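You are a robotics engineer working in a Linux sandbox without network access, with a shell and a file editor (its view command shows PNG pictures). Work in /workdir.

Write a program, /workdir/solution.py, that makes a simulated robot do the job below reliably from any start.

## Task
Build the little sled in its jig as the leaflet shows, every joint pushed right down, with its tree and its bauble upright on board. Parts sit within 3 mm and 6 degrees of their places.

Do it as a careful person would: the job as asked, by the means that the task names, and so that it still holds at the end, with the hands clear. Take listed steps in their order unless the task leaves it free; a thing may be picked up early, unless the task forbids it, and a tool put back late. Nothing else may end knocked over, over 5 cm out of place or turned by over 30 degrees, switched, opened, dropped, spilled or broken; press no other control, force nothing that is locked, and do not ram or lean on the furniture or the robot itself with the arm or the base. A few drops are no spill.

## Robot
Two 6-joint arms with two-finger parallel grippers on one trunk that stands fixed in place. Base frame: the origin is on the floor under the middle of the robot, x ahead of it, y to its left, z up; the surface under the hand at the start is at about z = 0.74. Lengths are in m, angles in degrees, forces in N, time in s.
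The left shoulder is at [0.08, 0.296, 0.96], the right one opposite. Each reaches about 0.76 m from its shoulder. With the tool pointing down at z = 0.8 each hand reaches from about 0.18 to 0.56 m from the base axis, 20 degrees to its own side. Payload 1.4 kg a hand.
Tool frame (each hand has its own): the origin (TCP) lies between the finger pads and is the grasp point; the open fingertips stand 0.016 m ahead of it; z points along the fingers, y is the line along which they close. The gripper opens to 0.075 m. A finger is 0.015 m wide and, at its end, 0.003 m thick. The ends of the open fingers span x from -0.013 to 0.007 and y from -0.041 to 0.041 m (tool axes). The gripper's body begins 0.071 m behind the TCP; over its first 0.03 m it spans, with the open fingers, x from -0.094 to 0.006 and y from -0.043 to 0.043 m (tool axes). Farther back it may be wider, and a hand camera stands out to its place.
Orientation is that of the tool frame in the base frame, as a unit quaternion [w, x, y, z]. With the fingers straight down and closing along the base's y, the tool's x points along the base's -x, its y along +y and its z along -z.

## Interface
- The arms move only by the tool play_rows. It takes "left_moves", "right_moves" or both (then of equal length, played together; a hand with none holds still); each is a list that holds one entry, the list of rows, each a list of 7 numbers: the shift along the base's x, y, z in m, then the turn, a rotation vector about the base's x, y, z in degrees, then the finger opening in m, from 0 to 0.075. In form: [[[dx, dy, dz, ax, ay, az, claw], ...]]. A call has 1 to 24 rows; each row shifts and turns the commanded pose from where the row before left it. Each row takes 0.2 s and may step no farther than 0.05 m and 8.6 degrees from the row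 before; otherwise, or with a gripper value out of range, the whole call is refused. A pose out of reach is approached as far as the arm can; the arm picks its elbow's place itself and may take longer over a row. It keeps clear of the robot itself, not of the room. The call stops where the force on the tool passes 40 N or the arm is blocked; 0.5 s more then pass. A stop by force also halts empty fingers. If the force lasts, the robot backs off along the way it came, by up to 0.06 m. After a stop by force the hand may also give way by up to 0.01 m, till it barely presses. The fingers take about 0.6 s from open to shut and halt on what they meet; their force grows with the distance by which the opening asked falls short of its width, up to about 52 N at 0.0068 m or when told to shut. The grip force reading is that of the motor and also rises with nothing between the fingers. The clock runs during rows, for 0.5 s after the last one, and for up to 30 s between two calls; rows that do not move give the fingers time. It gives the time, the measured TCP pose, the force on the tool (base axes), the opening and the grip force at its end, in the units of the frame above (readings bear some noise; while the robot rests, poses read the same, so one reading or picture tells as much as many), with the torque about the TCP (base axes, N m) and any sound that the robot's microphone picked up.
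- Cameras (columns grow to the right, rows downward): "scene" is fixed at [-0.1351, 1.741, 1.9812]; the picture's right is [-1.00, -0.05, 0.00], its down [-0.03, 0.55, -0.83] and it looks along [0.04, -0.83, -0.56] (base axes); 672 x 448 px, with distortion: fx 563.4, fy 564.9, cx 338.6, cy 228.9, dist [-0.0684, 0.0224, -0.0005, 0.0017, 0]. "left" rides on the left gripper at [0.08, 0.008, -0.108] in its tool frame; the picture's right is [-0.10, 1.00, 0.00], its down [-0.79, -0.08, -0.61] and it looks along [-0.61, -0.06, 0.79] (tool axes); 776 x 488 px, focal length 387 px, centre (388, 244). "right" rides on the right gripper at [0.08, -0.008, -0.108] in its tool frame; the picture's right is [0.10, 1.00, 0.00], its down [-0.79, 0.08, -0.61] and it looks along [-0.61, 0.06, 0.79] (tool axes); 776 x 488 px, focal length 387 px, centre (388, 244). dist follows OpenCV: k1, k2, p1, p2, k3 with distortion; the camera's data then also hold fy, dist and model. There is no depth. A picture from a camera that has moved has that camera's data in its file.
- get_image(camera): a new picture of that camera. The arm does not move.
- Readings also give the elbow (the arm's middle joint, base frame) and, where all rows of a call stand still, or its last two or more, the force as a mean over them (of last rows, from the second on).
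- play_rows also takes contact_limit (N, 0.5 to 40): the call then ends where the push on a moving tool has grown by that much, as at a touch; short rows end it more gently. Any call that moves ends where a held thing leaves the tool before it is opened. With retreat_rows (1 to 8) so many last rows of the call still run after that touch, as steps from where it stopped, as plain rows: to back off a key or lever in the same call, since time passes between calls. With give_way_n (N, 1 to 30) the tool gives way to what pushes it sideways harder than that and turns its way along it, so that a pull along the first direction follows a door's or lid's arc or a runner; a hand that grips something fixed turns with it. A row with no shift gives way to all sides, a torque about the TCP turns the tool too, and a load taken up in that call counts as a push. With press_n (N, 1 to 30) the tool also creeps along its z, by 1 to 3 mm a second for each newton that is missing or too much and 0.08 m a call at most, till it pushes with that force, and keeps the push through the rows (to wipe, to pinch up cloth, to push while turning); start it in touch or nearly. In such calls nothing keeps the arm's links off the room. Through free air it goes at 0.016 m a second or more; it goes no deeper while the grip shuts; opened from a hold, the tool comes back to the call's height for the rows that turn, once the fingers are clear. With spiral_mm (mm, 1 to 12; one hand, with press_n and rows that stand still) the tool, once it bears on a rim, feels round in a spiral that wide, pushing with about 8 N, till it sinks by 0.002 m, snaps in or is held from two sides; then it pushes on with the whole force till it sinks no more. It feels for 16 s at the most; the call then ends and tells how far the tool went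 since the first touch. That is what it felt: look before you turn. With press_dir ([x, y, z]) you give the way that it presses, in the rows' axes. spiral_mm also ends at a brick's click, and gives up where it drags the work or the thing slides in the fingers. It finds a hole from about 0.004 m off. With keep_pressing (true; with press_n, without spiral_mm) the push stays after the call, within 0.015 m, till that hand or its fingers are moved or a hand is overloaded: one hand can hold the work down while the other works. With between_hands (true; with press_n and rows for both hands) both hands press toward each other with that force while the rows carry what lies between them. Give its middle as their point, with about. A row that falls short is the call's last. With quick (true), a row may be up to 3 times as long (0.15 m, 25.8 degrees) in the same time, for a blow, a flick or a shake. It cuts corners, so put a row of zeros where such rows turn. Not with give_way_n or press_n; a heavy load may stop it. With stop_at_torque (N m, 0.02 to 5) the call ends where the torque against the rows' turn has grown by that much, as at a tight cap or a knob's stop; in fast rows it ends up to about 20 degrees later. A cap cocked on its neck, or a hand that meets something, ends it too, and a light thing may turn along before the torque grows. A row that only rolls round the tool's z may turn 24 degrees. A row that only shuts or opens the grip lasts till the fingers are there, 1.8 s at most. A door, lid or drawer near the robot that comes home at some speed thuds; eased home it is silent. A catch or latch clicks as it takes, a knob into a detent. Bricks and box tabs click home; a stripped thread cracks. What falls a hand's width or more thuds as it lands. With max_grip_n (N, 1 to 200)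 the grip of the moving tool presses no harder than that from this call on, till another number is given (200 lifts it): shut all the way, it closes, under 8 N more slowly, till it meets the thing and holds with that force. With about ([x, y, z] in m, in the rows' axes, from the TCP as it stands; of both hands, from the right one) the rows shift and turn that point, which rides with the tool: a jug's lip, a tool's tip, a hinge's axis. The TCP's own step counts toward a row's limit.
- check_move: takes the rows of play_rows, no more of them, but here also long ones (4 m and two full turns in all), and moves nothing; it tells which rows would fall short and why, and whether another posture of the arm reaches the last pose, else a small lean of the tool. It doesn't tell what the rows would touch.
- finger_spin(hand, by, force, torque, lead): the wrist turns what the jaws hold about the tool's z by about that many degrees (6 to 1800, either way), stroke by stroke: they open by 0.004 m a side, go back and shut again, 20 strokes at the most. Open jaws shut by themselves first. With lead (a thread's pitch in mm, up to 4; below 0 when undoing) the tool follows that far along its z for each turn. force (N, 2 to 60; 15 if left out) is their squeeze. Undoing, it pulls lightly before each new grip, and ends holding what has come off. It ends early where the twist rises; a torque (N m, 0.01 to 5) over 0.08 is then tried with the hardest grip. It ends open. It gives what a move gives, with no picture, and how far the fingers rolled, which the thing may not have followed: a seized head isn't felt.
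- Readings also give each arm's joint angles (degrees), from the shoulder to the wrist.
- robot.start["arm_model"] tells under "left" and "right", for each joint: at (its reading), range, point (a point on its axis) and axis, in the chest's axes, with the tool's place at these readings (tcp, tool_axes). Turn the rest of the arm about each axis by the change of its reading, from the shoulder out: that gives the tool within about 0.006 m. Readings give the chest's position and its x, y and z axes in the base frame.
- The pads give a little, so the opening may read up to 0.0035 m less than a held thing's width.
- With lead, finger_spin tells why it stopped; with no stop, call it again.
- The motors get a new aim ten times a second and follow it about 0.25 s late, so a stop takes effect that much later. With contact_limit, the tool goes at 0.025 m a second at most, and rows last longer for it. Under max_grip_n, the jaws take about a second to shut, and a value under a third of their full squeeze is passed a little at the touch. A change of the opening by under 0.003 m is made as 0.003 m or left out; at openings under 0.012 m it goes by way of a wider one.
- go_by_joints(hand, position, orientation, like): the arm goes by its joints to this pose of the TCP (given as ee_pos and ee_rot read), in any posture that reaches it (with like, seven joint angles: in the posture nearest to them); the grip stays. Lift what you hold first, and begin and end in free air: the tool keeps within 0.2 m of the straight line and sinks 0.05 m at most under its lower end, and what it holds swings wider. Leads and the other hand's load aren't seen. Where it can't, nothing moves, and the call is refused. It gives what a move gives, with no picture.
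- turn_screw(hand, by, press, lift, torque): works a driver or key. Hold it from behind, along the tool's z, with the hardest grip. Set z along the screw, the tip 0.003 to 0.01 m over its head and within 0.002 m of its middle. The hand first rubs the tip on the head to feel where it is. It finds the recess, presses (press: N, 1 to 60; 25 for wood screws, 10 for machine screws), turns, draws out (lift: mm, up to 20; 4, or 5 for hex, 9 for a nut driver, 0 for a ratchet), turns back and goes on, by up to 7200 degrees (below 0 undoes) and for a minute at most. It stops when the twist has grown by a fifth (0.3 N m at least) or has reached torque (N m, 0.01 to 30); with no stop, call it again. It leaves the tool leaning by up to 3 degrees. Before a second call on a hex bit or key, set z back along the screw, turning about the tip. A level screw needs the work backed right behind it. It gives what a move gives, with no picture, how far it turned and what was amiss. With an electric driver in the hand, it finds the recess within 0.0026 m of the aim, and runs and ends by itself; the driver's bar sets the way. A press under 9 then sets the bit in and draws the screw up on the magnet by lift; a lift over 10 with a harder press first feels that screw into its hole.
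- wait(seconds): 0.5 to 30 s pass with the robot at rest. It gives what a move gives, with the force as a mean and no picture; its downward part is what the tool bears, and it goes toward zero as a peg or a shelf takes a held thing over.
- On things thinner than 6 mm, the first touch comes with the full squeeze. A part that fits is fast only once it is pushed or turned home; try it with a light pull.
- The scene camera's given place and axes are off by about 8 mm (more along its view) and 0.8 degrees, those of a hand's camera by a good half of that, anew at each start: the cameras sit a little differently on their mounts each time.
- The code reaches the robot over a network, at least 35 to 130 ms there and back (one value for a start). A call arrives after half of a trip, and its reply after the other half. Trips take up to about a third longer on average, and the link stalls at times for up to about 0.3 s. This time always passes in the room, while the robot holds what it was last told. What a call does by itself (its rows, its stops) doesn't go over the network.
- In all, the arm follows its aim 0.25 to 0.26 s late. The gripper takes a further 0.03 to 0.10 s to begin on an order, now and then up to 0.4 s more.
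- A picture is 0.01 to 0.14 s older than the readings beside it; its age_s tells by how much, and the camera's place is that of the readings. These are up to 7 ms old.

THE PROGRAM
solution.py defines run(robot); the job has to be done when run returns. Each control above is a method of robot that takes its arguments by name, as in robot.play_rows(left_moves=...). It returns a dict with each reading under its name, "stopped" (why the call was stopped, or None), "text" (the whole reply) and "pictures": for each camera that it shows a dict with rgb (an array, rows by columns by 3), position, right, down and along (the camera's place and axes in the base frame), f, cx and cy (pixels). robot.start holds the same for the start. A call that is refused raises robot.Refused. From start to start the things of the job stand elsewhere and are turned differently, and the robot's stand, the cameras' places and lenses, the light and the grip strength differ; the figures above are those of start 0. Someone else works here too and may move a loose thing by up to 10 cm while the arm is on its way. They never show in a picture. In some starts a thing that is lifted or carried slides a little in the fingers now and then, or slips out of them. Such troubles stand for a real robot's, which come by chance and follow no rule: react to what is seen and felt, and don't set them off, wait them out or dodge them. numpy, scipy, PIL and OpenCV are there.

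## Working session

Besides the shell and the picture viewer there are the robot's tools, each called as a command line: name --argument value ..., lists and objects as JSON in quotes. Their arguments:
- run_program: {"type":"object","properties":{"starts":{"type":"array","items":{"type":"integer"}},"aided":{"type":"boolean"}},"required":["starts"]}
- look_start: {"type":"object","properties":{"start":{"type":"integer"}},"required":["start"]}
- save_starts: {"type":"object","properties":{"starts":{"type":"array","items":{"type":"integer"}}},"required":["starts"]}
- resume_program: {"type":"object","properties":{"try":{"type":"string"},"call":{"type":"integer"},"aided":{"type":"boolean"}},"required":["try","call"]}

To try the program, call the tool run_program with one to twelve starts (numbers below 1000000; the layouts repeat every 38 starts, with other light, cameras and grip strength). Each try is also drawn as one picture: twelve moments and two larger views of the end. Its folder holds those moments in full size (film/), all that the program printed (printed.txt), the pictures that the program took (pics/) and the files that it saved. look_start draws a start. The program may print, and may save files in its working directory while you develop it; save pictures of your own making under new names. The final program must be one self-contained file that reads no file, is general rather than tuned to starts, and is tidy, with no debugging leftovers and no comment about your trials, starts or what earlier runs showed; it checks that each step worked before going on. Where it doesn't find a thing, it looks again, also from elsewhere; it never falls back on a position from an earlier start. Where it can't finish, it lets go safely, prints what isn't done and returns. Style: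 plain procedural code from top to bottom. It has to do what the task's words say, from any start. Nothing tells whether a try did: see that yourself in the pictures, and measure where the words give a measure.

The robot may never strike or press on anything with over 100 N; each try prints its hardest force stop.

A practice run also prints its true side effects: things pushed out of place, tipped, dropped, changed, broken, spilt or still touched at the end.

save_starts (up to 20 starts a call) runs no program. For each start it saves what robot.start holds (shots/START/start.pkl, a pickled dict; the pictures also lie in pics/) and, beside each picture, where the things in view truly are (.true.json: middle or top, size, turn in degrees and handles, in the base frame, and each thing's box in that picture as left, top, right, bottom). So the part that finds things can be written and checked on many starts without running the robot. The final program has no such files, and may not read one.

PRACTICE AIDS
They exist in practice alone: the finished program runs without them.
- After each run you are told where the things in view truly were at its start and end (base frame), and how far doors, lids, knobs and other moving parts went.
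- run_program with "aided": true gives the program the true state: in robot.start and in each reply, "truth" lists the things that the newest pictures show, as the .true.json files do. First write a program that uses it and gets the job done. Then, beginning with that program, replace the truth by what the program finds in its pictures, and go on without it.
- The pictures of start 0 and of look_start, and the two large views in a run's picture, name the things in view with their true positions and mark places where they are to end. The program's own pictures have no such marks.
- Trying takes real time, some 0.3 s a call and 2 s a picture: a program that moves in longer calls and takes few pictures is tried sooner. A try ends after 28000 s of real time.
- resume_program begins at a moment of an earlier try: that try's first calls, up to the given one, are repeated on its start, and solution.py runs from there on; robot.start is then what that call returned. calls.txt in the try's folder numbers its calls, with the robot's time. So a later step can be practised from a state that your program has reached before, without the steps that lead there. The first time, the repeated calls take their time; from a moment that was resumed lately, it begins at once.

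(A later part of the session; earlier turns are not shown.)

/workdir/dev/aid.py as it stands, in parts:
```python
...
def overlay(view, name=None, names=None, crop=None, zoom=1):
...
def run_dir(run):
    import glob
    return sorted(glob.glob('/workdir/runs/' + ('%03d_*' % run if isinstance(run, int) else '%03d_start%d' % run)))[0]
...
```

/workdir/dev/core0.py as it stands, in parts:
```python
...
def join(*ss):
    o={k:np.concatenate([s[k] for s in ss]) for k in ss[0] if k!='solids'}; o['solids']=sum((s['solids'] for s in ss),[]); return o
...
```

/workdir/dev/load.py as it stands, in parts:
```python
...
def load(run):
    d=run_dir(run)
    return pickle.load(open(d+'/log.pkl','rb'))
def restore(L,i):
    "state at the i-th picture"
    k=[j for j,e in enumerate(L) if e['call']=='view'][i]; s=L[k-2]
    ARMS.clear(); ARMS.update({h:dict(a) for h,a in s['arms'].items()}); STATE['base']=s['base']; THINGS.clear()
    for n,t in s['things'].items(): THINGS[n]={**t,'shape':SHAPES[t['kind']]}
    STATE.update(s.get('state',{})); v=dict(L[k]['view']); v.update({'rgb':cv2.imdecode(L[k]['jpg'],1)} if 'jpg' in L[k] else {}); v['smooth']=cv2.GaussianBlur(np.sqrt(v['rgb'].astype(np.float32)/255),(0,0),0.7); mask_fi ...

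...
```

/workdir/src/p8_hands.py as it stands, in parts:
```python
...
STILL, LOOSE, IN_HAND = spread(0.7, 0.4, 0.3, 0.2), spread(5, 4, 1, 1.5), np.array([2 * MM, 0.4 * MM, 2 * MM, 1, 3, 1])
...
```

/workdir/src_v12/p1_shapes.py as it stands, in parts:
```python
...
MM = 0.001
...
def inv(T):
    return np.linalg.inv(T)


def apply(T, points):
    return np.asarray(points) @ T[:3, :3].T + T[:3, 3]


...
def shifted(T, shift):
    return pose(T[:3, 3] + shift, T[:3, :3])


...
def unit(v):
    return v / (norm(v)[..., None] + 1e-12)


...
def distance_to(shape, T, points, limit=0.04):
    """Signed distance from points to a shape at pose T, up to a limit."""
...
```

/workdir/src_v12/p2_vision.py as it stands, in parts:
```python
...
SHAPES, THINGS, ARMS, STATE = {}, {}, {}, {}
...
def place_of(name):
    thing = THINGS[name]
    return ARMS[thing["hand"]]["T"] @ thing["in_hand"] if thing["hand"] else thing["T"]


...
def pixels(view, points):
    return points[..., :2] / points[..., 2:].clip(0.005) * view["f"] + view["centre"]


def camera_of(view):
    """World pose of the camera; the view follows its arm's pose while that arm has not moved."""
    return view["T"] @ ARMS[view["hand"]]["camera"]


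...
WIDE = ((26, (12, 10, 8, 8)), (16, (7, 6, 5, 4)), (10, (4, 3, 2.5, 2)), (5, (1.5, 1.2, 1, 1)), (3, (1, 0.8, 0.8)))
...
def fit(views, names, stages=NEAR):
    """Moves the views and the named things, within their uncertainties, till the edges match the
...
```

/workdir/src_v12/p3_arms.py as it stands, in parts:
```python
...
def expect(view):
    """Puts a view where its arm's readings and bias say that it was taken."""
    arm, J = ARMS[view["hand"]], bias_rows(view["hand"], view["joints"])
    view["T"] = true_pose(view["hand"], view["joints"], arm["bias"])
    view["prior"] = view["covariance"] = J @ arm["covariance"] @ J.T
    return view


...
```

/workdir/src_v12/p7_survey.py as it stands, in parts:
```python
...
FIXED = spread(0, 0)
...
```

```bash
cd /workdir && cat src/p2*
```

```text
# ---------------------------------------------------------------- what the program knows
# THINGS: name -> kind, world pose "T", its uncertainty "sd", and for a held thing "hand" and its
# pose "in_hand". ARMS: hand -> arm model, calibration, last readings and the grip's world pose "T".

SHAPES, THINGS, ARMS, STATE = {}, {}, {}, {}
HANDS = ("left", "right")


def other_than(hand):
    return HANDS[1 - HANDS.index(hand)]


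def add_thing(name, kind, T, sd):
    THINGS[name] = {"kind": kind, "shape": SHAPES[kind], "T": T, "sd": sd, "hand": None}


def place_of(name):
    thing = THINGS[name]
    return ARMS[thing["hand"]]["T"] @ thing["in_hand"] if thing["hand"] else thing["T"]


# ---------------------------------------------------------------- the gripper, in its own frame
# The origin lies between the pads, 16 mm behind the middle of the fingertips; the axes are the tool's.

FINGER_Z = np.array([16, 10.5, 2, -6, -14, -20.6, -27, -37.8, -47, -62])
FINGER_THICKNESS = np.array([2.8, 4.1, 5.55, 6.95, 8.85, 11.65, 14.2, 18.75, 22.85, 26])


def finger_back(z):
    return -5 - (16 - z) * 0.933


def finger_shape(width):
    """The fingers' edges that the hand's own camera sees against the background."""
    rows = []
    for s in (-1, 1):
        y, inward = s * width / MM / 2, np.array([0, -s, 0])
        rows += edge_rows((5, y, 16), (-5, y, 16), inward, UP, RIDGE, BLACK, BLACK, 1)
        rows += edge_rows((-5, y, 16), (finger_back(-4), y, -4), inward, (-0.73, 0, 0.68), RIDGE, BLACK, BLACK, 1)
        outer = np.c_[np.full(8, 5), y + s * FINGER_THICKNESS[:8], FINGER_Z[:8]]
        for a, b in zip(outer, outer[1:]):
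            rows += edge_rows(a, b, (1, 0, 0), -inward, RIDGE, BLACK, BLACK, 1)
        rows += edge_rows((5, y, 16), outer[0], (1, 0, 0), UP, RIDGE, BLACK, BLACK, 0.5)
    return make_shape(rows)


def gripper_balls(width):
    """Centres and radii of balls that cover the fingers, the gripper's body and its camera."""
    balls = []
    for z in (14.5, 11, 7, 2, -3, -9, -16, -24, -33, -43, -54):
        r = np.interp(-z, -FINGER_Z, FINGER_THICKNESS) / 2
        back = finger_back(z) + 0.4 * r - 2
        for x in np.linspace(7 - r, back, int((7 - r - back) / max(r * 1.3, 3.5)) + 2):
            balls += [(x, s * (width / MM / 2 + r), z, r) for s in (-1, 1)]
    reach = max(33, width / MM / 2 + 20)
    balls += [(x, y, z, 12) for x in np.linspace(-84, -4, 6) for y in np.linspace(-reach, reach, 7) for z in (-76, -92)]
    balls += [(-44, 0, z, 36) for z in (-115, -140, -165, -190)]
    balls += [(x, 0, -118, 9) for x in range(0, 80, 12)] + [(86, y, -117, 17) for y in (-16, 0, 16)]
    return np.array(balls) * MM


# ---------------------------------------------------------------- pictures

def pixels(view, points):
    return points[..., :2] / points[..., 2:].clip(0.005) * view["f"] + view["centre"]


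def camera_of(view):
    """World pose of the camera; the view follows its arm's pose while that arm has not moved."""
    return view["T"] @ ARMS[view["hand"]]["camera"]


def mask_fingers(view, margin=4):
    to_camera, mask = inv(ARMS[view["hand"]]["camera"]), np.zeros(view["rgb"].shape[:2], np.uint8)
    for s in (-1, 1):
        y = s * view["width"] / MM / 2
        for i in range(len(FINGER_Z) - 1):
            corners = [(x, y + s * t, FINGER_Z[k]) for k in (i, i + 1)
                       for x, t in ((5, 0), (5, FINGER_THICKNESS[k]), (finger_back(FINGER_Z[k]), min(FINGER_Z[k], 0) / 15))]
            uv = pixels(view, apply(to_camera, np.array(corners) * MM))
            cv2.fillConvexPoly(mask, cv2.convexHull(uv.round().astype(np.int32)), 1)
    base = pixels(view, apply(to_camera, np.array([(5, -70, -52), (5, 70, -52), (5, 70, -90), (5, -70, -90)]) * MM))
    cv2.fillConvexPoly(mask, base.round().astype(np.int32), 1)
    view["free"] = cv2.dilate(mask, np.ones((2 * margin + 1, 2 * margin + 1), np.uint8)) == 0


def make_view(hand, picture):
    arm = ARMS[hand]
    view = {"hand": hand, "rgb": picture["rgb"], "f": picture["f"], "T": arm["T"], "width": arm["width"],
            "centre": np.array([picture["cx"], picture["cy"]]) - 0.5, "joints": arm["joints"],
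            "other": ARMS[other_than(hand)]["T"],
            "smooth": cv2.GaussianBlur(np.sqrt(picture["rgb"].astype(np.float32) / 255), (0, 0), 0.7)}
    mask_fingers(view)
    return view


def ball_outline(radius, centre, count=90):
    """The rim of a ball (or of a stack of them) as a camera sees it: points, directions and outward normals."""
    centre, a = centre[..., None, :], np.linspace(0, 2 * np.pi, count, endpoint=False)[:, None]
    sight, ratio = unit(centre), (radius / norm(centre)[..., None]).clip(0, 0.9)
    u = unit(np.cross(sight, (0, 1, 0)))
    out = np.cos(a) * u + np.sin(a) * np.cross(sight, u)
    return centre - sight * radius * ratio + out * radius * np.sqrt(1 - ratio ** 2), np.cross(sight, out), out


def visible_edges(view, shape, T, blockers=(), masked=True):
    """The edge points in view of a shape at T (camera frame): points, picture normals, brighter side."""
    P, R = apply(T, shape["point"]), T[:3, :3]
    a, b, along = shape["a"] @ R.T, shape["b"] @ R.T, shape["along"] @ R.T
    sees_a, sees_b = (a * P).sum(1) < 0, (b * P).sum(1) < 0
    keep = np.choose(shape["kind"], [sees_a | sees_b, sees_a & sees_b, sees_a ^ sees_b])
    both, tone = sees_a & sees_b, TONE[shape["finish"]]
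    rise = np.where(both, tone[:, 1] - tone[:, 0], 0.47 - np.where(sees_a, tone[:, 0], tone[:, 1]))
    toward = np.where(both[:, None], b - a, a + b) * (np.sign(rise) * (abs(rise) > 0.15))[:, None]
    P, along, toward = P[keep], along[keep], toward[keep]
    if "ball" in shape:
        P, along, toward = ball_outline(shape["ball"], T[:3, 3])
    k = np.flatnonzero(P[:, 2] > 0.03)
    uv, size = pixels(view, P[k]), np.array(view["free"].shape[::-1])
    k = k[((uv > 3) & (uv < size - 4)).all(1)]
    if masked:
        uv = pixels(view, P[k]).round().astype(int)
        k = k[view["free"][uv[:, 1], uv[:, 0]]]
    for other, T_other in [(shape, T), *blockers]:
        k = k[~hidden_by(other, T_other, P[k])] if len(k) else k
    k = k[norm(np.cross(unit(P[k]), along[k])) > 0.25]
    P, uv = P[k], pixels(view, P[k])
    normal = unit(pixels(view, P + along[k] * MM) - uv)[:, ::-1] * (-1, 1)
    return P, normal, np.sign(((pixels(view, P + toward[k] * MM) - uv) * normal).sum(1))


def edge_peaks(view, uv, normal, brighter, reach, keep=5):
    """Offsets (px) and strengths (0 to 1) of the strongest edges along each normal."""
    s, profile = np.arange(-reach - 1, reach + 1.1, 0.5), 0
    for aside in (-1.5, 0, 1.5):
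        q = (uv[:, None] + aside * normal[:, None, ::-1] * (1, -1) + s[:, None] * normal[:, None]).astype(np.float32)
        profile = profile + cv2.remap(view["smooth"], q[..., 0], q[..., 1], cv2.INTER_LINEAR,
                                      borderMode=cv2.BORDER_REPLICATE) / 3
    step = profile[:, 2:] - profile[:, :-2]
    slope = norm(step)
    before, here, after = slope[:, :-2], slope[:, 1:-1], slope[:, 2:]
    strength = ((here >= after) & (here > before)) * np.clip((here - 0.008) / 0.03, 0, 1)
    strength *= np.where(step[:, 1:-1, 0] * brighter[:, None] < 0, 0.15, 1)
    offset = s[2:-2] + 0.25 * ((before - after) / np.minimum(before - 2 * here + after, -1e-9)).clip(-1, 1)
    best = np.argsort(-strength * (1 + here), 1)[:, :keep]
    return np.take_along_axis(offset, best, 1), np.take_along_axis(strength, best, 1)


def pixel_rows(view, P, normal, frame):
    """How far each edge point moves along its normal per twist (m, degrees) of a frame (camera axes)."""
    g = np.c_[normal, -(normal * P[:, :2]).sum(1) / P[:, 2]] * (view["f"] / P[:, 2:])
    return np.c_[g @ frame[:3, :3], np.radians(np.cross(P - frame[:3, 3], g) @ frame[:3, :3])]


def solve_edges(rows, offset, strength, prior, so_far, widths):
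    """The twists that draw the edge points onto the peaks: step, inlier weights, information."""
    step = np.zeros(len(prior))
    for width in widths:
        pull = strength * np.exp(-0.5 * ((offset - (rows @ step)[:, None]) / width) ** 2)
        total = pull.sum(1)
        target, weight = (pull * offset).sum(1) / (total + 1e-12), total / (total + 0.15)
        weighted = rows.T * (weight / (8 * width ** 2))
        information = weighted @ rows
        step = np.linalg.solve(information + prior, weighted @ target - prior @ so_far)
    return step, np.minimum(total * 1.5, 1), information


WIDE = ((26, (12, 10, 8, 8)), (16, (7, 6, 5, 4)), (10, (4, 3, 2.5, 2)), (5, (1.5, 1.2, 1, 1)), (3, (1, 0.8, 0.8)))
NEAR, FINE = WIDE[2:], WIDE[3:]


def fit_camera_mount(hand, views):
    """Places the camera on its gripper from the outline of the fingers."""
    arm, so_far, prior = ARMS[hand], np.zeros(6), np.diag(spread(4, 0.4) ** -2)
    for reach, widths in WIDE[:1] + WIDE:
        rows, peaks, T = [], [], inv(arm["camera"])
        for view in views:
            P, normal, brighter = visible_edges(view, finger_shape(view["width"]), T, masked=False)
            rows.append(-pixel_rows(view, P, normal, np.eye(4)))
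            peaks.append(edge_peaks(view, pixels(view, P), normal, brighter, reach))
        step, inlier, _ = solve_edges(np.vstack(rows), *np.concatenate(peaks, 1), prior, so_far, widths)
        arm["camera"], so_far = arm["camera"] @ twist(step), so_far + step
    for view in views:
        mask_fingers(view)
    return inlier.mean()


def edges_in_sight(view, name, places, grips):
    """The edge points of a thing that neither other things nor the other gripper hide."""
    to_camera, other = inv(camera_of(view)), other_than(view["hand"])
    scene = {n: (THINGS[n]["shape"], to_camera @ T) for n, T in places.items()}
    P, normal, brighter = visible_edges(view, *scene[name], [scene[n] for n in scene if n != name])
    k = ~behind_gripper(other, to_camera @ grips.get(other, view["other"]), P)
    return P[k], normal[k], brighter[k]


def fit(views, names, stages=NEAR):
    """Moves the views and the named things, within their uncertainties, till the edges match the
    pictures. Returns for each thing the share of its edge points that match, and their number."""
    column = [slice(6 * i, 6 * i + 6) for i in range(len(views) + len(names))]
    of_thing, of_hand = dict(zip(names, column[len(views):])), {v["hand"]: c for v, c in zip(views, column)}
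    prior = block_diag(*[inv(view["prior"]) for view in views], *[np.diag(THINGS[name]["sd"] ** -2) for name in names])
    so_far, result = np.zeros(len(prior)), {name: (0.0, 0) for name in names}
    for reach, widths in stages:
        rows, peaks, owners = [], [], []
        grips = {view["hand"]: view["T"] for view in views if view["joints"] is ARMS[view["hand"]]["joints"]}
        places = {name: grips.get(t["hand"], ARMS[t["hand"]]["T"]) @ t["in_hand"] if t["hand"] else t["T"]
                  for name, t in THINGS.items()}
        for (view, of_view), name in product(zip(views, column), names):
            P, normal, brighter = edges_in_sight(view, name, places, grips if view["hand"] in grips else {})
            if len(P) < 5:
                continue
            holder, to_camera, J = THINGS[name]["hand"], inv(camera_of(view)), np.zeros((len(P), len(prior)))
            frame = places[name] @ inv(THINGS[name]["in_hand"]) if holder else pose(places[name][:3, 3])
            J[:, of_thing[name]] = pixel_rows(view, P, normal, to_camera @ frame)
            if holder in of_hand:
                J[:, of_hand[holder]] = J[:, of_thing[name]]
            J[:, of_view] -= pixel_rows(view, P, normal, to_camera @ view["T"])
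            rows.append(J)
            peaks.append(edge_peaks(view, pixels(view, P), normal, brighter, reach))
            owners += [name] * len(P)
        if not rows:
            return result
        step, inlier, information = solve_edges(np.vstack(rows), *np.concatenate(peaks, 1), prior, so_far, widths)
        so_far += step
        for view, of_view in zip(views, column):
            view["T"] = view["T"] @ twist(step[of_view])
        for name in names:
            thing, move = THINGS[name], twist(step[of_thing[name]])
            if thing["hand"]:
                thing["in_hand"] = move @ thing["in_hand"]
            else:
                thing["T"] = pose(thing["T"][:3, 3]) @ move @ pose(R=thing["T"][:3, :3])
    covariance = inv(information + prior)
    for view, of_view in zip(views, column):
        view["covariance"] = covariance[of_view, of_view]
    for name in names:
        mine = inlier[np.array(owners) == name]
        result[name] = (mine.mean() if len(mine) else 0.0, len(mine))
    return result


def behind_gripper(hand, T, points):
    """Which points (camera frame) the gripper at T hides."""
    balls = gripper_balls(ARMS[hand]["width"])
    centres, distance = apply(T, balls[:, :3]), norm(points)[:, None]
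    along = np.clip(unit(points) @ centres.T, 0, distance)
    miss = (centres ** 2).sum(1) - 2 * along * (unit(points) @ centres.T) + along ** 2
    return (miss < (balls[:, 3] + 1.2 * MM) ** 2).any(1)
```

```bash
cd /workdir && sed -n 75,165p src/p7*; cat dev/v.py; python3 dev/v.py 53:124 953 955 959
```

```text
    poses = np.concatenate([poses_to_try(kind, views, spots[::2] + UP * height, 12) for height in (0.008, 0.017, 0.035, 0.065)])
    return guess_among(name, kind, views, poses, 5 * MM, 6, spread(5, 6, 6, 12), spread(5, 6))


def take_stock(views):
    """Enters what the views show: first the big things, which sharpen the arms' calibration, then the small ones,
    and in the end a fair guess at whatever is still missing."""
    poses = np.array([at(x, y, 0, yaw) for x in range(110, 290, 8) for y in range(-120, 121, 8) for yaw in range(-15, 16, 2)])
    enter("leaflet", "leaflet", guess_among("leaflet", "leaflet", views, poses, 5 * MM, 3, spread(5, 1.5, 0, 0)), FAIR)
    for view in views:
        view.pop("colours", None)
    wide, close = table_spots(views, 0.008, 0.12), table_spots(views, 0.005, 0.05)
    big = ("rack", "ornament rack", "wide slat", "narrow slat", "slat rest", "runner", "backrest", "bearer")
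    small = ("tow bar", "bauble", "tree")
    for kinds, least in ((big, 1), (small, 1), (big + small, FAIR)):
        for kind in kinds:
            for name in [name for name in names_of(kind) if name not in THINGS]:
                spots = wide if kind in ("rack", "wide slat", "narrow slat") else close
                enter(name, kind, guess_on_table(name, kind, views, spots), least)
        if kinds is big:
            names = [name for name in THINGS if name != "leaflet"]
            fit(views, names)
            for name in names[1:]:
                THINGS[name]["sd"] = spread(1, 0.5, 0.3, 0.2)
            learn_from(views, names)


def tour(hand, farther):
    """Views of the table from the hand's side, the second time from farther back and out."""
    side, views = 1 if hand == "left" else -1, []
    for x, y, z, yaw, pitch in ((0.31, 0.38, 0.24, -15, -5), (0.4, 0.38, 0.25, -25, 5), (0.47, 0.33, 0.24, 0, 22),
                                (0.45, 0.1, 0.24, -10, 22), (0.38, 0.11, 0.25, 0, 5), (0.31, 0.12, 0.24, 0, -6)):
        T = pose((x, y * side, TABLE + z), turn(z=yaw * side) @ turn(y=-pitch) @ DOWNWARD)
        T = shifted(T, (-0.02, 0.08 * side, 0)) @ pose(R=turn(z=20 * side) @ turn(y=-8)) if farther else T
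        swing_through(hand, [posture_for(hand, STATE["base"] @ T)])
        views.append(look(hand))
    swing_through(hand, [posture_for(hand, parking_pose(hand))])
    return views


def survey():
    """Looks over the table with both hands, calibrates them on the jig and enters what is there.
    Returns whether the jig was found."""
    views = [look(hand) for hand in HANDS]
    for hand in HANDS:
        play(hand, [], claw=CLAW_ROOM, rest=1)
        swing_through(hand, [posture_for(hand, parking_pose(hand))])
    for farther in (False, True):
        for hand in HANDS:
            views += tour(hand, farther)
            fit_camera_mount(hand, [view for view in views if view["hand"] == hand][::2])
        sightings = [(view, grip_by_jig(expect(view))) for view in views]
        sightings = [(view, T) for view, T in sightings if T is not None]
        note("sightings", [view["hand"][0] for view, _ in sightings])
        if len(sightings) > (not farther):
            calibrate(sightings)
            learn_from(views, ["jig"])
            take_stock(views)
            STATE.update(views=views, covered=covered_ground(views))
            return True
    return False


def things_room(points, names):
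    return np.min([distance_to(THINGS[name]["shape"], THINGS[name]["T"], points + UP * 3 * MM, 0.15) for name in names], 0)


def covered_ground(views):
    """The points of the table's plane that neither look bare nor lie at a known thing, as a search tree."""
    points = table_grid(0.01, (0.15, -0.8), (0.8, 0.7))
    return cKDTree(points[(bare_share(views, points) < 0.5) & (things_room(points, THINGS) > 0.012)])


def table_room(points, names):
    """How far points of the table are from the named things, from unknown ones and from its edges."""
    return np.minimum(things_room(points, names), STATE["covered"].query(points, 3)[0][:, 2])


def free_spots(others, radius):
    """A few places on the table, well apart and if possible with so much room: for both hands and for each."""
    spots, chosen = table_grid(0.01, (0.24, -0.6), (0.62, 0.5)), []
    room = table_room(spots, others)
    for y in (0, 0.3, -0.3) * 2:
        free = (room > 0.4 * radius) & (cdist(spots, [UP, *chosen]).min(1) > 0.08)
        worth = np.minimum(room / radius, 1) - 3 * norm(spots - apply(STATE["base"], (0.33 + 0.3 * abs(y), y, TABLE)))
        chosen += [spots[free][worth[free].argmax()]] if free.any() else []
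    return chosen
"""v.py RUN:START call call ... [-z zoom] : overlays of the pictures taken at these calls (state after the fit)"""
exec(open('/workdir/dev/load.py').read())
run=tuple(map(int,sys.argv[1].split(':'))); L=load(run); ims=[]
idx=[j for j,e in enumerate(L) if e['call']=='view']
for a in sys.argv[2:]:
    n=int(a.rstrip('r')); i=min(range(len(idx)),key=lambda i:abs(L[idx[i]-1]['n']-n))
    v=restore(L,i); im=overlay(v) if not a.endswith('r') else np.ascontiguousarray(np.clip(v['rgb'][::-1,::-1,::-1]*1.25,0,255).astype('u1'))
    im=np.ascontiguousarray(im); cv2.putText(im,'%d %s'%(L[idx[i]-1]['n'],v['hand']),(5,20),0,0.7,(255,0,255),2); ims.append(im)
while len(ims)%2: ims.append(ims[0]*0)
cv2.imwrite('/tmp/v.jpg',np.vstack([np.hstack(ims[i:i+2]) for i in range(0,len(ims),2)]))
```

View /tmp/v.jpg

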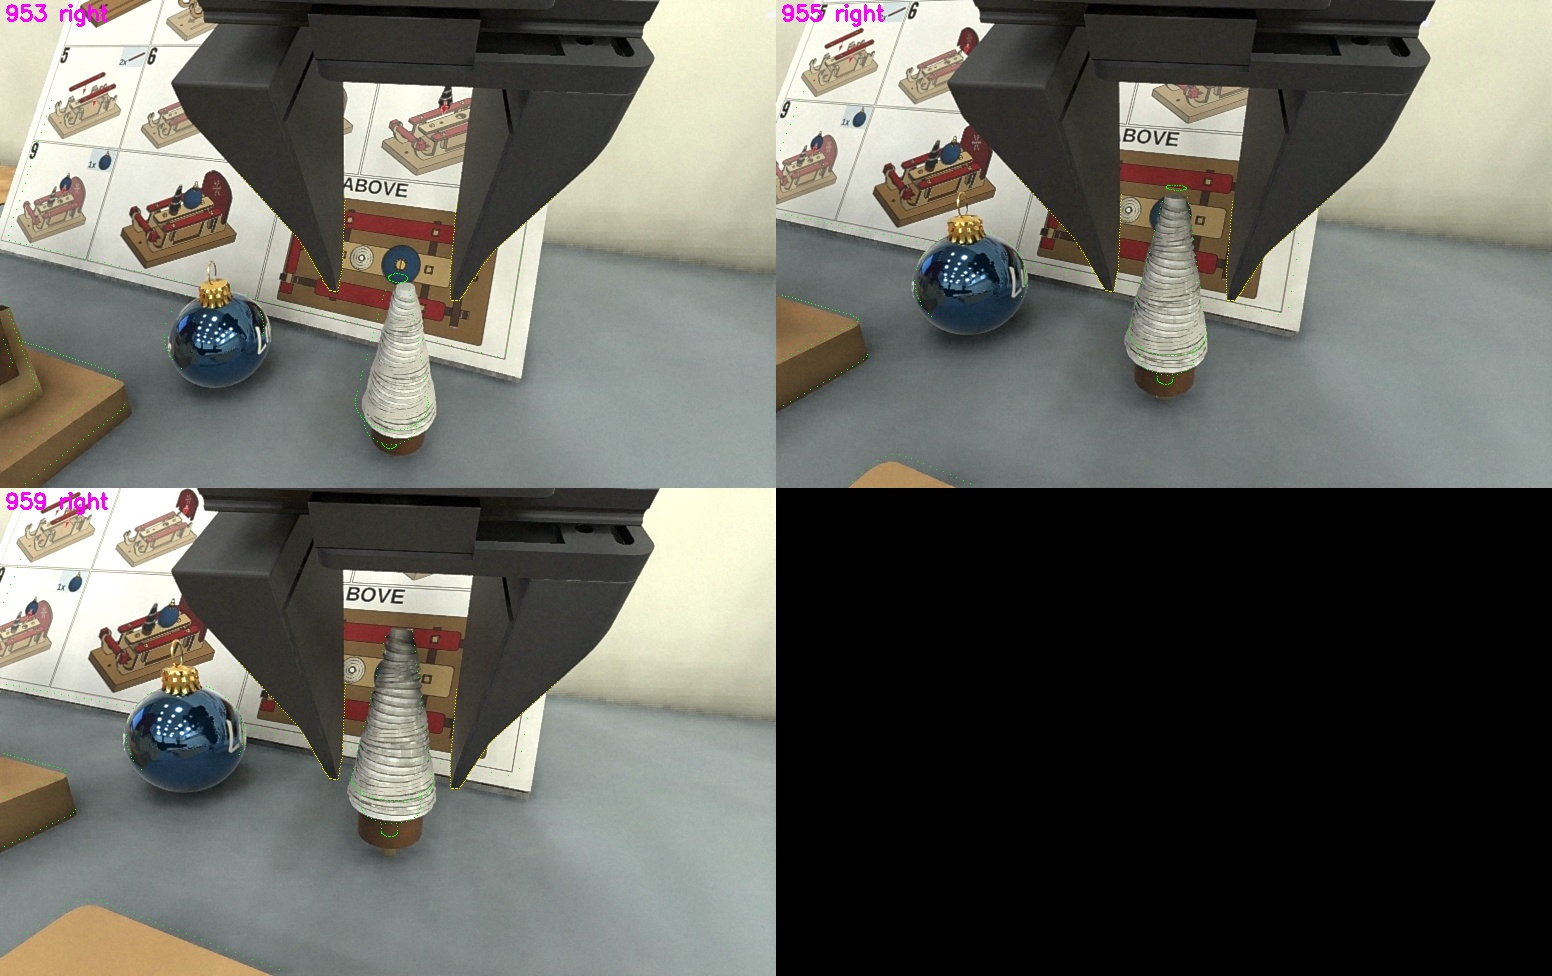

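```bash
cd /workdir && cat dev/load.py; grep -h "pick tree\|held tree\|over tree" runs/05[0-3]_*/notes.txt | wc -l; grep -c "pick tree" runs/04[5-9]_*/notes.txt runs/05[0-3]_*/notes.txt | grep -v ":0"; sed -n 1,60p src/p5*
```

```text
import glob,pickle,sys,time
for f in sorted(glob.glob('/workdir/src/p*.py')): exec(compile(open(f).read(),f,'exec'))
exec(compile(open('/workdir/dev/aid.py').read(),'aid','exec'))
SHAPES.update(make_shapes())
def load(run):
    d=run_dir(run)
    return pickle.load(open(d+'/log.pkl','rb'))
def restore(L,i):
    "state at the i-th picture"
    k=[j for j,e in enumerate(L) if e['call']=='view'][i]; s=L[k-2]
    ARMS.clear(); ARMS.update({h:dict(a) for h,a in s['arms'].items()}); STATE['base']=s['base']; THINGS.clear()
    for n,t in s['things'].items(): THINGS[n]={**t,'shape':SHAPES[t['kind']]}
    STATE.update(s.get('state',{})); v=dict(L[k]['view']); v.update({'rgb':cv2.imdecode(L[k]['jpg'],1)} if 'jpg' in L[k] else {}); v['smooth']=cv2.GaussianBlur(np.sqrt(v['rgb'].astype(np.float32)/255),(0,0),0.7); mask_fingers(v); return v

def restore_snap(L,n=None):
    "state at the last snapshot before call n"
    if n: L=L[:[i for i,e in enumerate(L) if e.get('n')==n+1][0]]
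    s=[e for e in L if e['call']=='snap'][-1]
    ARMS.clear(); ARMS.update({h:dict(a) for h,a in s['arms'].items()}); STATE['base']=s['base']; THINGS.clear()
    for k,t in s['things'].items(): THINGS[k]={**t,'shape':SHAPES[t['kind']]}
    STATE.update(s.get('state',{}))
59
runs/049_start40/notes.txt:3
runs/049_start41/notes.txt:3
runs/049_start49/notes.txt:6
runs/049_start69/notes.txt:6
runs/051_start121/notes.txt:3
runs/051_start123/notes.txt:3
runs/051_start126/notes.txt:3
runs/051_start150/notes.txt:3
runs/053_start114/notes.txt:6
runs/053_start121/notes.txt:3
runs/053_start124/notes.txt:5
runs/053_start126/notes.txt:3
runs/053_start150/notes.txt:3

# ---------------------------------------------------------------- choosing grasps
# A pinch is a point of a part, the axis along which the fingers close on it, the width there and a cost.

X, Y = np.eye(3)[:2]
PINCHES = {
    "runner": [((POST, 0, 34), Y, 8, 0), ((-POST, 0, 34), Y, 8, 2), ((-POST, 0, 43), X, 26, 3), ((BACK_POST - 18.5, 0, 43), X, 62.2, 4)],
    "bearer": [((0, 0, 15), X, 8, 0), ((0, 0, 27), Y, 8, 2)],
    "wide slat": [((0, 0, 3), Y, 32, 0)],
    "narrow slat": [((0, 0, 3), Y, 20, 0)],
    "backrest": [((0, 0, 64), X, 8, 0), ((0, 35, 55), X, 8, 2), ((0, -35, 55), X, 8, 2)],
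    "tow bar": [((0, 0, 0), turn(y=a) @ X, 13.2, 0) for a in (0, -15, 15)],
    "tree": [((0, 0, 28), Y, 28, 0)],
    "bauble": [((0, 0, 0), Y, 45, 0)],
}
# These hold well enough to carry a part, but not to push it home.
WEAK_PINCHES = {
    "bearer": [((0, y, 15), X, 8, 2) for y in (-24, 24)] + [((0, y, 11), UP, 22, 2) for y in (-21, 21)]
    + [((x, y, 30), Y, 8, 3 + abs(y) / 20) for x in (-3, 3) for y in (-PEG, 0, PEG)],
    "wide slat": [((x, 0, 3), Y, 32, 2) for x in (-30, 30)],
    "narrow slat": [((x, 0, 3), Y, 20, 2) for x in (-30, 30)],
    "tow bar": [((0, y, 0), turn(y=a) @ X, 13.2, 1 + abs(y) / 24) for y in (-24, 0, 24) for a in (0, -18, 18, -33, 33, 45)]
    + [((0, y, 8), Y, 12, 4) for y in (-52, 52)] + [((0, y, 0), X, 15.8, 3) for y in (-52, 52)],
}
FLIP = turn(z=180)
SPINS = [turn(z=a) for a in range(0, 360, 10)]
SYMMETRIES = {
    "runner": [turn()], "backrest": [turn()], "bearer": [turn(), FLIP], "tree": SPINS, "bauble": SPINS,
    "wide slat": [turn(), turn(x=180)], "narrow slat": [turn(), FLIP, turn(x=180), turn(y=180)],
    "tow bar": [turn(y=a) @ R for a in (0, 90, 180, 270) for R in (turn(), FLIP)],
}
# How a part can rest on the table: the height of its origin, its turn and the cost of leaving it so.
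RESTS = {
    "runner": [(4, turn(x=90), 0), (4, turn(x=-90), 0), (0, turn(), 3)],
    "bearer": [(0, turn(), 0), (4, turn(y=90), 1), (4, turn(y=-90), 1)],
    "wide slat": [(0, turn(), 0)], "narrow slat": [(0, turn(), 0)], "tow bar": [(7.9, turn(), 0)],
    "backrest": [(4, turn(y=90), 0), (4, turn(y=-90), 0), (0, turn(), 4)],
    "tree": [(18.1, turn(y=101.5), 0), (0, turn(), 12)],
    "bauble": [(BALL, turn(), 12)],
}
CLAW_ROOM, HOVER, MOVE_COST = 0.012, 0.045, 8


def batches(poses):
    return np.array_split(poses, len(poses) // 600 + 1)


def fits_around(kind, grasps, width):
    """At which of the grasps only the fingers' pads touch the part."""
    balls = moved_balls(grasps, gripper_balls(width + 2 * MM))
    distance = distance_to(SHAPES[kind], np.eye(4), balls[..., :3].reshape(-1, 3), 0.04)
    return (distance.reshape(balls.shape[:2]) > balls[..., 3]).all(1)


def grasps_of(kind):
    """All grasps of a kind of part: the grip's poses in the part's frame, the widths, the costs, and which are weak."""
    if "grasps" not in SHAPES[kind]:
        poses, facts = [], []
        for weak, pinches in enumerate((PINCHES[kind], WEAK_PINCHES.get(kind, ()))):
            for (point, axis, width, cost), angle, side, (beyond, shallow) in product(pinches, range(0, 360, 5), (1, -1), BITES):
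```

```bash
cd /workdir && cat > dev/t90.py <<'EOF'
"""tree fits from perturbed starts, with and without closing"""
exec(open('/workdir/dev/load.py').read())
import re as _re
def closed(v,k):
    v=dict(v)
    if k: v['smooth']=cv2.GaussianBlur(np.sqrt(cv2.morphologyEx(v['rgb'],cv2.MORPH_CLOSE,np.ones((k,k),np.uint8)).astype(np.float32)/255),(0,0),0.7)
    return v
for run in [(49,40),(49,41),(49,49),(49,69),(51,121),(51,123),(51,126),(51,150),(53,114),(53,121),(53,124),(53,126),(53,150)]:
    L=load(run); idx=[j for j,e in enumerate(L) if e['call']=='view']
    calls=[int(l.split()[0]) for l in open(run_dir(run)+'/notes.txt') if 'pick tree' in l][:3]
    for n in (calls[0],calls[2]):
        i=min(range(len(idx)),key=lambda i:abs(L[idx[i]-1]['n']-n)); out=[]
        for k in (0,5,8):
            res=[]
            for d in (-10,-5,0,5,10):
                v=closed(restore(L,i),k); T0=THINGS['tree']['T'].copy()
                w=unit((T0[:3,3]-camera_of(v)[:3,3])*(1,1,0))
                THINGS['tree']['T']=shifted(T0,w*d*MM)
                names=[name for name,t in THINGS.items() if name!='leaflet' and (name=='tree' or distance_to(t['shape'],place_of(name),T0[None,:3,3],0.18)[0]<0.13)]
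                for nm in names: THINGS[nm]['sd']=LOOSE if nm=='tree' else FIXED if nm=='jig' else STILL
                r=fit([expect(v)],names,WIDE)['tree']
                res.append(((apply(THINGS['tree']['T'],(0,0,.028))-apply(T0,(0,0,.028)))@w/MM,r[0]))
            out.append(' '.join('%3.0f/%2.0f'%(a,100*b) for a,b in res))
        print(run,n,'up' if T0[2,2]>.9 else 'ly',' | '.join(out),flush=True)
    del L
EOF
python3 dev/t90.py
```

```text
(49, 40) 788 up  -2/73   0/66   1/65  10/78  11/75 |  -2/60  -2/63  -1/64  -1/64  11/57 |  -2/63  -2/64  -2/64  -2/64  11/51
(49, 40) 794 up  -4/67  -2/67  -1/65   4/61  19/76 |  -4/59  -4/57  -4/56  -3/57   3/34 |  -4/55  -4/54  -3/53  -3/51  -2/51
(49, 41) 1091 up  -1/87  -1/89  -1/88   1/87  13/37 |  -1/73  -1/73  -1/73  -1/73  -1/73 |  -1/69  -1/68  -1/68  -1/67  -1/67
(49, 41) 1097 up  -3/54   0/74   2/79   6/61   6/61 |  -2/39  -1/61  -1/61  -1/60   9/28 |  -7/34  -1/58  -1/58  -0/57   9/28
(49, 49) 880 up  -1/70  -0/70  -0/69  10/57  14/53 |  -1/62  -0/61  -0/61   0/61   6/30 |  -0/61  -0/61   0/61   0/60   1/60
(49, 49) 886 up  -2/75  -1/76  -1/75   0/74  12/55 |  -1/70  -1/70  -1/70  -0/69  10/42 |  -1/67  -0/67   0/67   1/66   1/66
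(49, 69) 735 up  -1/72  -1/71   6/58   6/59   7/56 |  -1/71  -1/71  -1/71  -1/71   6/37 |  -1/71  -1/71  -1/71  -1/71  -1/71
(49, 69) 741 up  -8/66   3/66   3/70   3/70   5/58 |  -8/65  -8/65  -1/30   3/36  12/43 |  -8/65  -7/65  -7/64   2/28  13/30
(51, 121) 807 up  -2/74  -1/73   7/72  13/62  15/59 |  -2/67  -2/66  -1/67  -1/66  15/40 |  -2/64  -2/64  -1/63  -1/64   2/50
(51, 121) 826 up -10/75 -10/74  -7/68  -6/65   2/48 | -10/73 -10/73  -7/70  -6/69  -6/68 | -10/71 -10/72  -7/67  -6/67  -5/66
(51, 123) 1040 up   1/87   1/88   1/88   1/87   2/88 |  -4/17   1/68   1/68   2/68   2/69 |  -7/15   2/64   2/64   2/64   2/64
(51, 123) 1045 up  -4/26  -0/81  -0/81   0/69  12/31 |  -0/71   0/71   0/71   0/72   5/23 |   0/71   0/71   0/72   0/73   1/73
(51, 126) 1976 up  -8/31  -3/60  -2/59   7/46  13/43 |  -4/57  -3/57  -2/56  -0/56  11/33 |  -5/56  -3/56  -1/55   0/54   2/53
(51, 126) 1987 up  -6/66  -5/66  -3/57  14/62  15/61 |  -7/58  -6/58  -4/61   7/24  15/35 |  -6/54  -5/56  -2/58  -1/58  12/25
(51, 150) 1116 up  -2/66  -2/63   0/55   6/48  18/58 |  -2/64  -1/61   1/62   1/63  -0/57 |  -1/54  -0/54   0/55   1/54   1/54
(51, 150) 1123 up   0/67   0/68   1/69   1/69  10/57 |   0/66   1/67   1/68   1/68   2/68 |  -0/64   0/64   1/65   1/65   2/64
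(53, 114) 894 ly -11/62  -1/84  -1/83  -1/84  11/36 | -11/47  -1/77  -1/77  11/35  11/35 | -11/36  -1/76  -1/76  10/25  11/35
(53, 114) 905 ly -10/46  -4/48   0/75   0/70  12/34 | -13/28  -0/51   0/67   0/68  11/33 | -14/25   0/63   0/63   0/62  11/36
(53, 121) 760 up  -0/76   7/72   8/74  12/71  19/57 |  -0/61  -0/59   0/59   1/59   8/48 |  -0/62  -0/62   0/61   1/61   1/62
(53, 121) 766 up -10/70 -10/70  -9/68  -3/60   3/48 | -10/65  -9/64  -7/68  -7/67   3/52 | -10/62  -9/63  -7/64  -7/62  -1/49
(53, 124) 953 up   0/69   0/68   7/62   7/59  10/50 |   0/66   0/65   0/65   1/64  10/36 |   0/63   0/62   0/62   1/62   8/33
(53, 124) 959 up  -9/67  -6/61   6/63  11/71  15/70 |  -8/54  -8/53  -8/53  11/36  12/36 |  -9/55  -8/51  -8/51  12/32  13/30
(53, 126) 951 up   1/65   2/65   2/65  14/45  23/42 |   2/56   2/56   2/56   2/55  12/27 |   2/55   2/55   2/55   2/55  11/25
(53, 126) 959 up  -3/61  -1/60   1/62   2/65   9/51 |  -3/54  -2/54   0/59   1/60   1/59 |  -3/49  -1/52   0/55   1/54   1/53
(53, 150) 1237 up   0/64   1/63   1/63   8/48  17/57 |   1/58   1/60   1/60   1/60   4/34 |   0/56   0/56   0/55   1/55   1/55
(53, 150) 1244 up  -1/68  -1/68  -0/69   2/61  13/53 |  -1/60  -0/62   0/63   1/64   1/63 |  -1/60  -1/60   0/60   1/61   1/61
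```

```bash
cd /workdir && cat > dev/t91.py <<'EOF'
exec(open('/workdir/dev/load.py').read())
def closed(v,k):
    v=dict(v); v['rgb']=cv2.morphologyEx(v['rgb'],cv2.MORPH_CLOSE,np.ones((k,k),np.uint8))
    v['smooth']=cv2.GaussianBlur(np.sqrt(v['rgb'].astype(np.float32)/255),(0,0),0.7)
    return v
ims=[]
for run,n,d in [((53,124),959,-10),((53,126),959,0),((49,40),794,-4),((51,121),826,-10),((51,123),1045,0),((53,114),905,0)]:
    L=load(run); idx=[j for j,e in enumerate(L) if e['call']=='view']
    i=min(range(len(idx)),key=lambda i:abs(L[idx[i]-1]['n']-n))
    v=closed(restore(L,i),7); T0=THINGS['tree']['T'].copy()
    w=unit((T0[:3,3]-camera_of(v)[:3,3])*(1,1,0)); THINGS['tree']['T']=shifted(T0,w*d*MM)
    for k in range(2):
        THINGS['tree']['sd']=LOOSE; r=fit([expect(v)],['tree'],WIDE)['tree']
    c=pixels(v,apply(inv(camera_of(v))@THINGS['tree']['T'],(0,0,.035))).astype(int)
    crop=(c[0]-70,max(c[1]-130,0),c[0]+70,max(c[1]-130,0)+260)
    im=np.ascontiguousarray(overlay(v,names=['tree'],crop=crop,zoom=3)); ims.append(cv2.resize(im,(420,780))); print(run,r)
cv2.imwrite('/tmp/v.jpg',np.hstack(ims)[:, :])
cv2.imwrite('/tmp/v.jpg',cv2.resize(np.hstack(ims),None,fx=.75,fy=.75,interpolation=cv2.INTER_AREA))
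EOF
python3 dev/t91.py
```

```text
(53, 124) (np.float64(0.5164527248452332), 146)
(53, 126) (np.float64(0.5890725033042289), 112)
(49, 40) (np.float64(0.5741835181964497), 114)
(51, 121) (np.float64(0.7211488532777819), 113)
(51, 123) (np.float64(0.7276342209172132), 88)
(53, 114) (np.float64(0.6236550831636537), 123)
```

View /tmp/v.jpg

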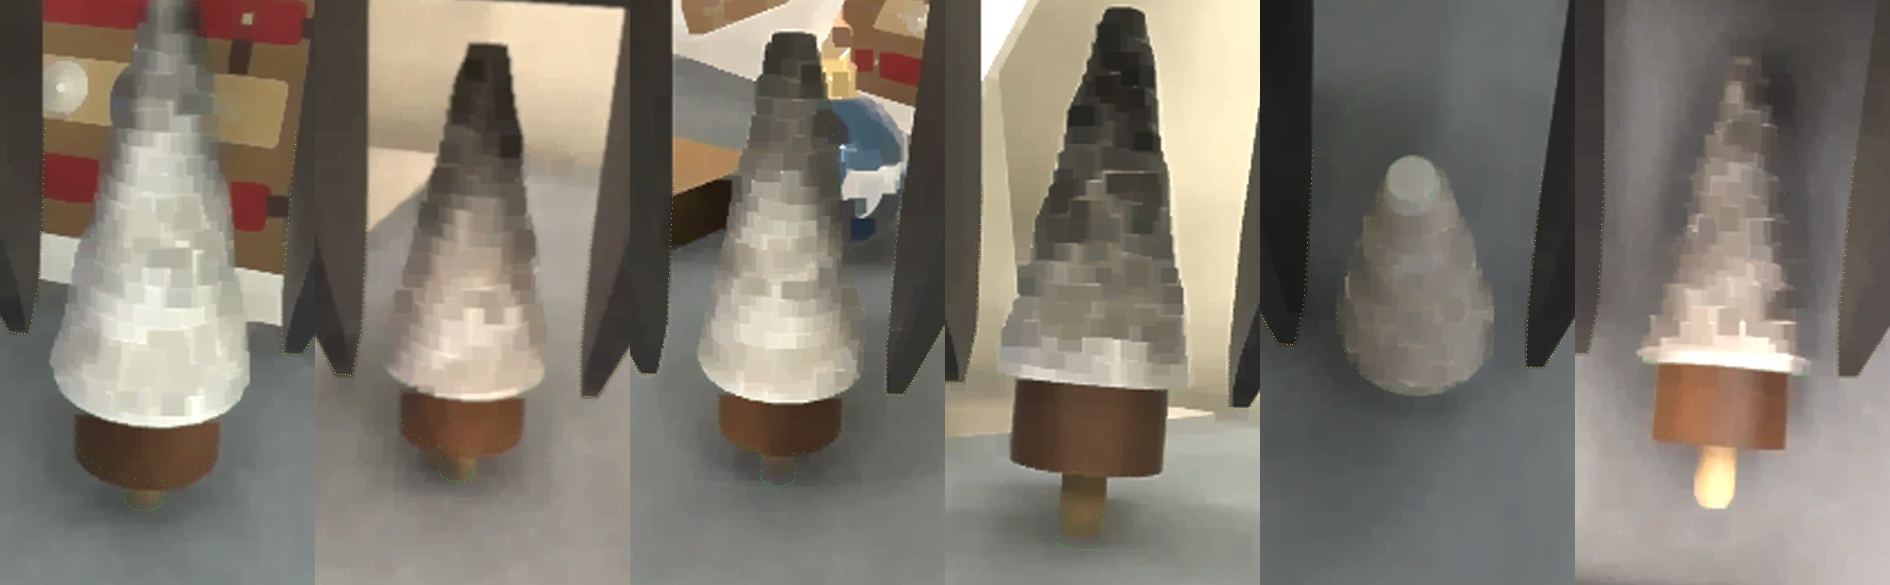

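```bash
cd /workdir && python3 - <<'EOF'
s=open('dev/t90.py').read()
s=s.replace("cv2.morphologyEx(v['rgb'],cv2.MORPH_CLOSE,np.ones((k,k),np.uint8))","F[k](v['rgb'])").replace("for k in (0,5,8)","for k in (1,2,3)")
s=s.replace("def closed(","F={1:lambda a:cv2.medianBlur(a,7),2:lambda a:cv2.medianBlur(cv2.morphologyEx(a,cv2.MORPH_CLOSE,np.ones((5,5),np.uint8)),7),3:lambda a:cv2.medianBlur(a,11)}\ndef closed(")
open('dev/t92.py','w').write(s)
EOF
python3 dev/t92.py
```

```text
(49, 40) 788 up  -1/62  -1/67  -1/67  -1/68  -1/68 |  -2/60  -2/59  -1/58  -1/59  -1/59 |  -1/55  -1/55  -1/59  -1/58  -0/59
(49, 40) 794 up  -5/50  -4/50  -4/49  -3/46  -1/48 |  -5/53  -4/52  -4/51  -3/48  -2/47 |  -4/46  -4/45  -3/43  -3/41  -1/41
(49, 41) 1091 up  -1/67  -1/66  -1/67  -1/67  -1/67 |  -1/62  -1/61  -1/61  -1/61  -1/61 |  -1/64  -1/65  -1/64  -1/64  -0/65
(49, 41) 1097 up  -1/53  -1/53  -1/53   5/33   6/31 |  -1/52  -1/52  -1/52  -1/52  10/28 |  -1/44  -1/44  -1/44  -0/44   7/22
(49, 49) 880 up  -0/56   0/56   0/56   1/56   1/55 |  -0/56  -0/56   0/56   0/56   1/56 |   0/50   0/50   1/50   1/51   1/50
(49, 49) 886 up  -1/67  -1/67  -1/67  -0/67   0/67 |  -1/65  -0/66   0/66   0/67   1/66 |  -1/60  -0/61  -0/60   0/61   1/61
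(49, 69) 735 up  -1/69  -1/69  -1/69  -1/69   7/24 |  -1/68  -1/68  -1/68  -1/68   6/25 |  -1/69  -1/69  -1/69  -1/69   9/21
(49, 69) 741 up  -8/61  -8/62   4/33   5/41   5/38 |  -8/61  -7/61  -7/60   1/37  11/37 |  -8/57  -8/58  -7/58   5/20   6/24
(51, 121) 807 up  -2/55  -1/55   6/56   6/57  13/28 |  -2/57  -2/56  -1/57  -1/57   5/34 |  -1/49  -1/49  -0/50   0/49  17/21
(51, 121) 826 up -10/72  -9/71  -9/68  -6/63  -6/62 | -10/71  -9/70  -7/62  -6/62  -5/62 | -10/64  -9/64  -9/63  -6/58  -6/57
(51, 123) 1040 up  -5/20   1/72   1/72   1/72   2/72 |  -4/14   1/69   1/69   2/70   2/70 |  -9/19   1/60   2/60   2/61   2/61
(51, 123) 1045 up  -0/67  -0/67  -0/67  -0/67   4/22 |  -0/69  -0/68  -0/68  -0/68   0/68 |  -0/62  -0/61  -0/61  -0/61   0/24
(51, 126) 1976 up  -5/55  -4/55  -1/54   1/53   2/52 |  -5/55  -4/55  -1/54   2/53   2/52 |  -5/52  -4/51   1/49   2/49   2/49
(51, 126) 1987 up  -6/60  -5/60  -3/61   1/60  14/34 |  -6/56  -6/56  -4/57   1/59   1/24 |  -6/54  -4/56  -3/57   2/54  14/31
(51, 150) 1116 up  -2/60  -2/59  -2/58  -1/51   2/51 |  -2/60  -2/60  -2/60  -1/58  -1/52 |  -1/51  -1/50  -1/50  -1/50  -0/46
(51, 150) 1123 up  -0/63   0/63   1/63   1/63   2/63 |   0/63   1/64   1/65   2/65   2/64 |   0/58   1/60   1/59   1/60   2/59
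(53, 114) 894 ly -11/45  -1/76  -1/76  10/20  10/29 | -11/42  -1/76  -1/76   9/20  11/31 |  -1/66  -1/66  -1/66   9/13  10/22
(53, 114) 905 ly -12/23   0/61   0/61   0/61  11/22 | -13/18   0/61   0/61   0/61  11/30 | -13/21   0/43   0/55   0/52  11/21
(53, 121) 760 up   0/52   1/53   7/56   8/59   8/59 |   0/51   0/51   1/51   1/50   2/50 |   1/43   1/44   2/45   2/45   7/43
(53, 121) 766 up -10/63 -10/62  -7/62  -7/61   1/45 | -10/61  -8/60  -7/60  -7/58   1/46 | -10/57  -9/52  -8/55  -7/54   1/39
(53, 124) 953 up   0/59   0/58   0/59   1/59   8/42 |   0/58   0/58   1/57   1/58   8/36 |   1/52   1/51   1/53   1/52   1/53
(53, 124) 959 up  -9/52  -9/52  -5/37   5/28   9/20 |  -8/46  -8/46  -8/44  12/28  13/29 |  -8/44  -8/44  -8/43   9/20  14/24
(53, 126) 951 up   2/50   2/51   2/51   2/51   7/21 |   2/50   2/50   2/50   3/50   2/54 |   2/48   2/48   3/48   3/47   3/46
(53, 126) 959 up  -3/56  -2/56  -1/58  -0/59   0/59 |  -2/53  -1/53  -0/56   0/57   1/58 |  -3/52  -2/51  -1/53  -0/52   0/52
(53, 150) 1237 up   1/49   1/51   1/51   1/50   1/50 |   1/54   1/54   1/54   1/53   1/54 |  -1/50  -1/49  -0/49  -0/48   1/45
(53, 150) 1244 up  -1/60  -1/61  -0/61   0/61   1/61 |  -1/59  -0/59   0/60   1/60   1/60 |  -1/54  -1/55   0/56   1/55   1/55
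```

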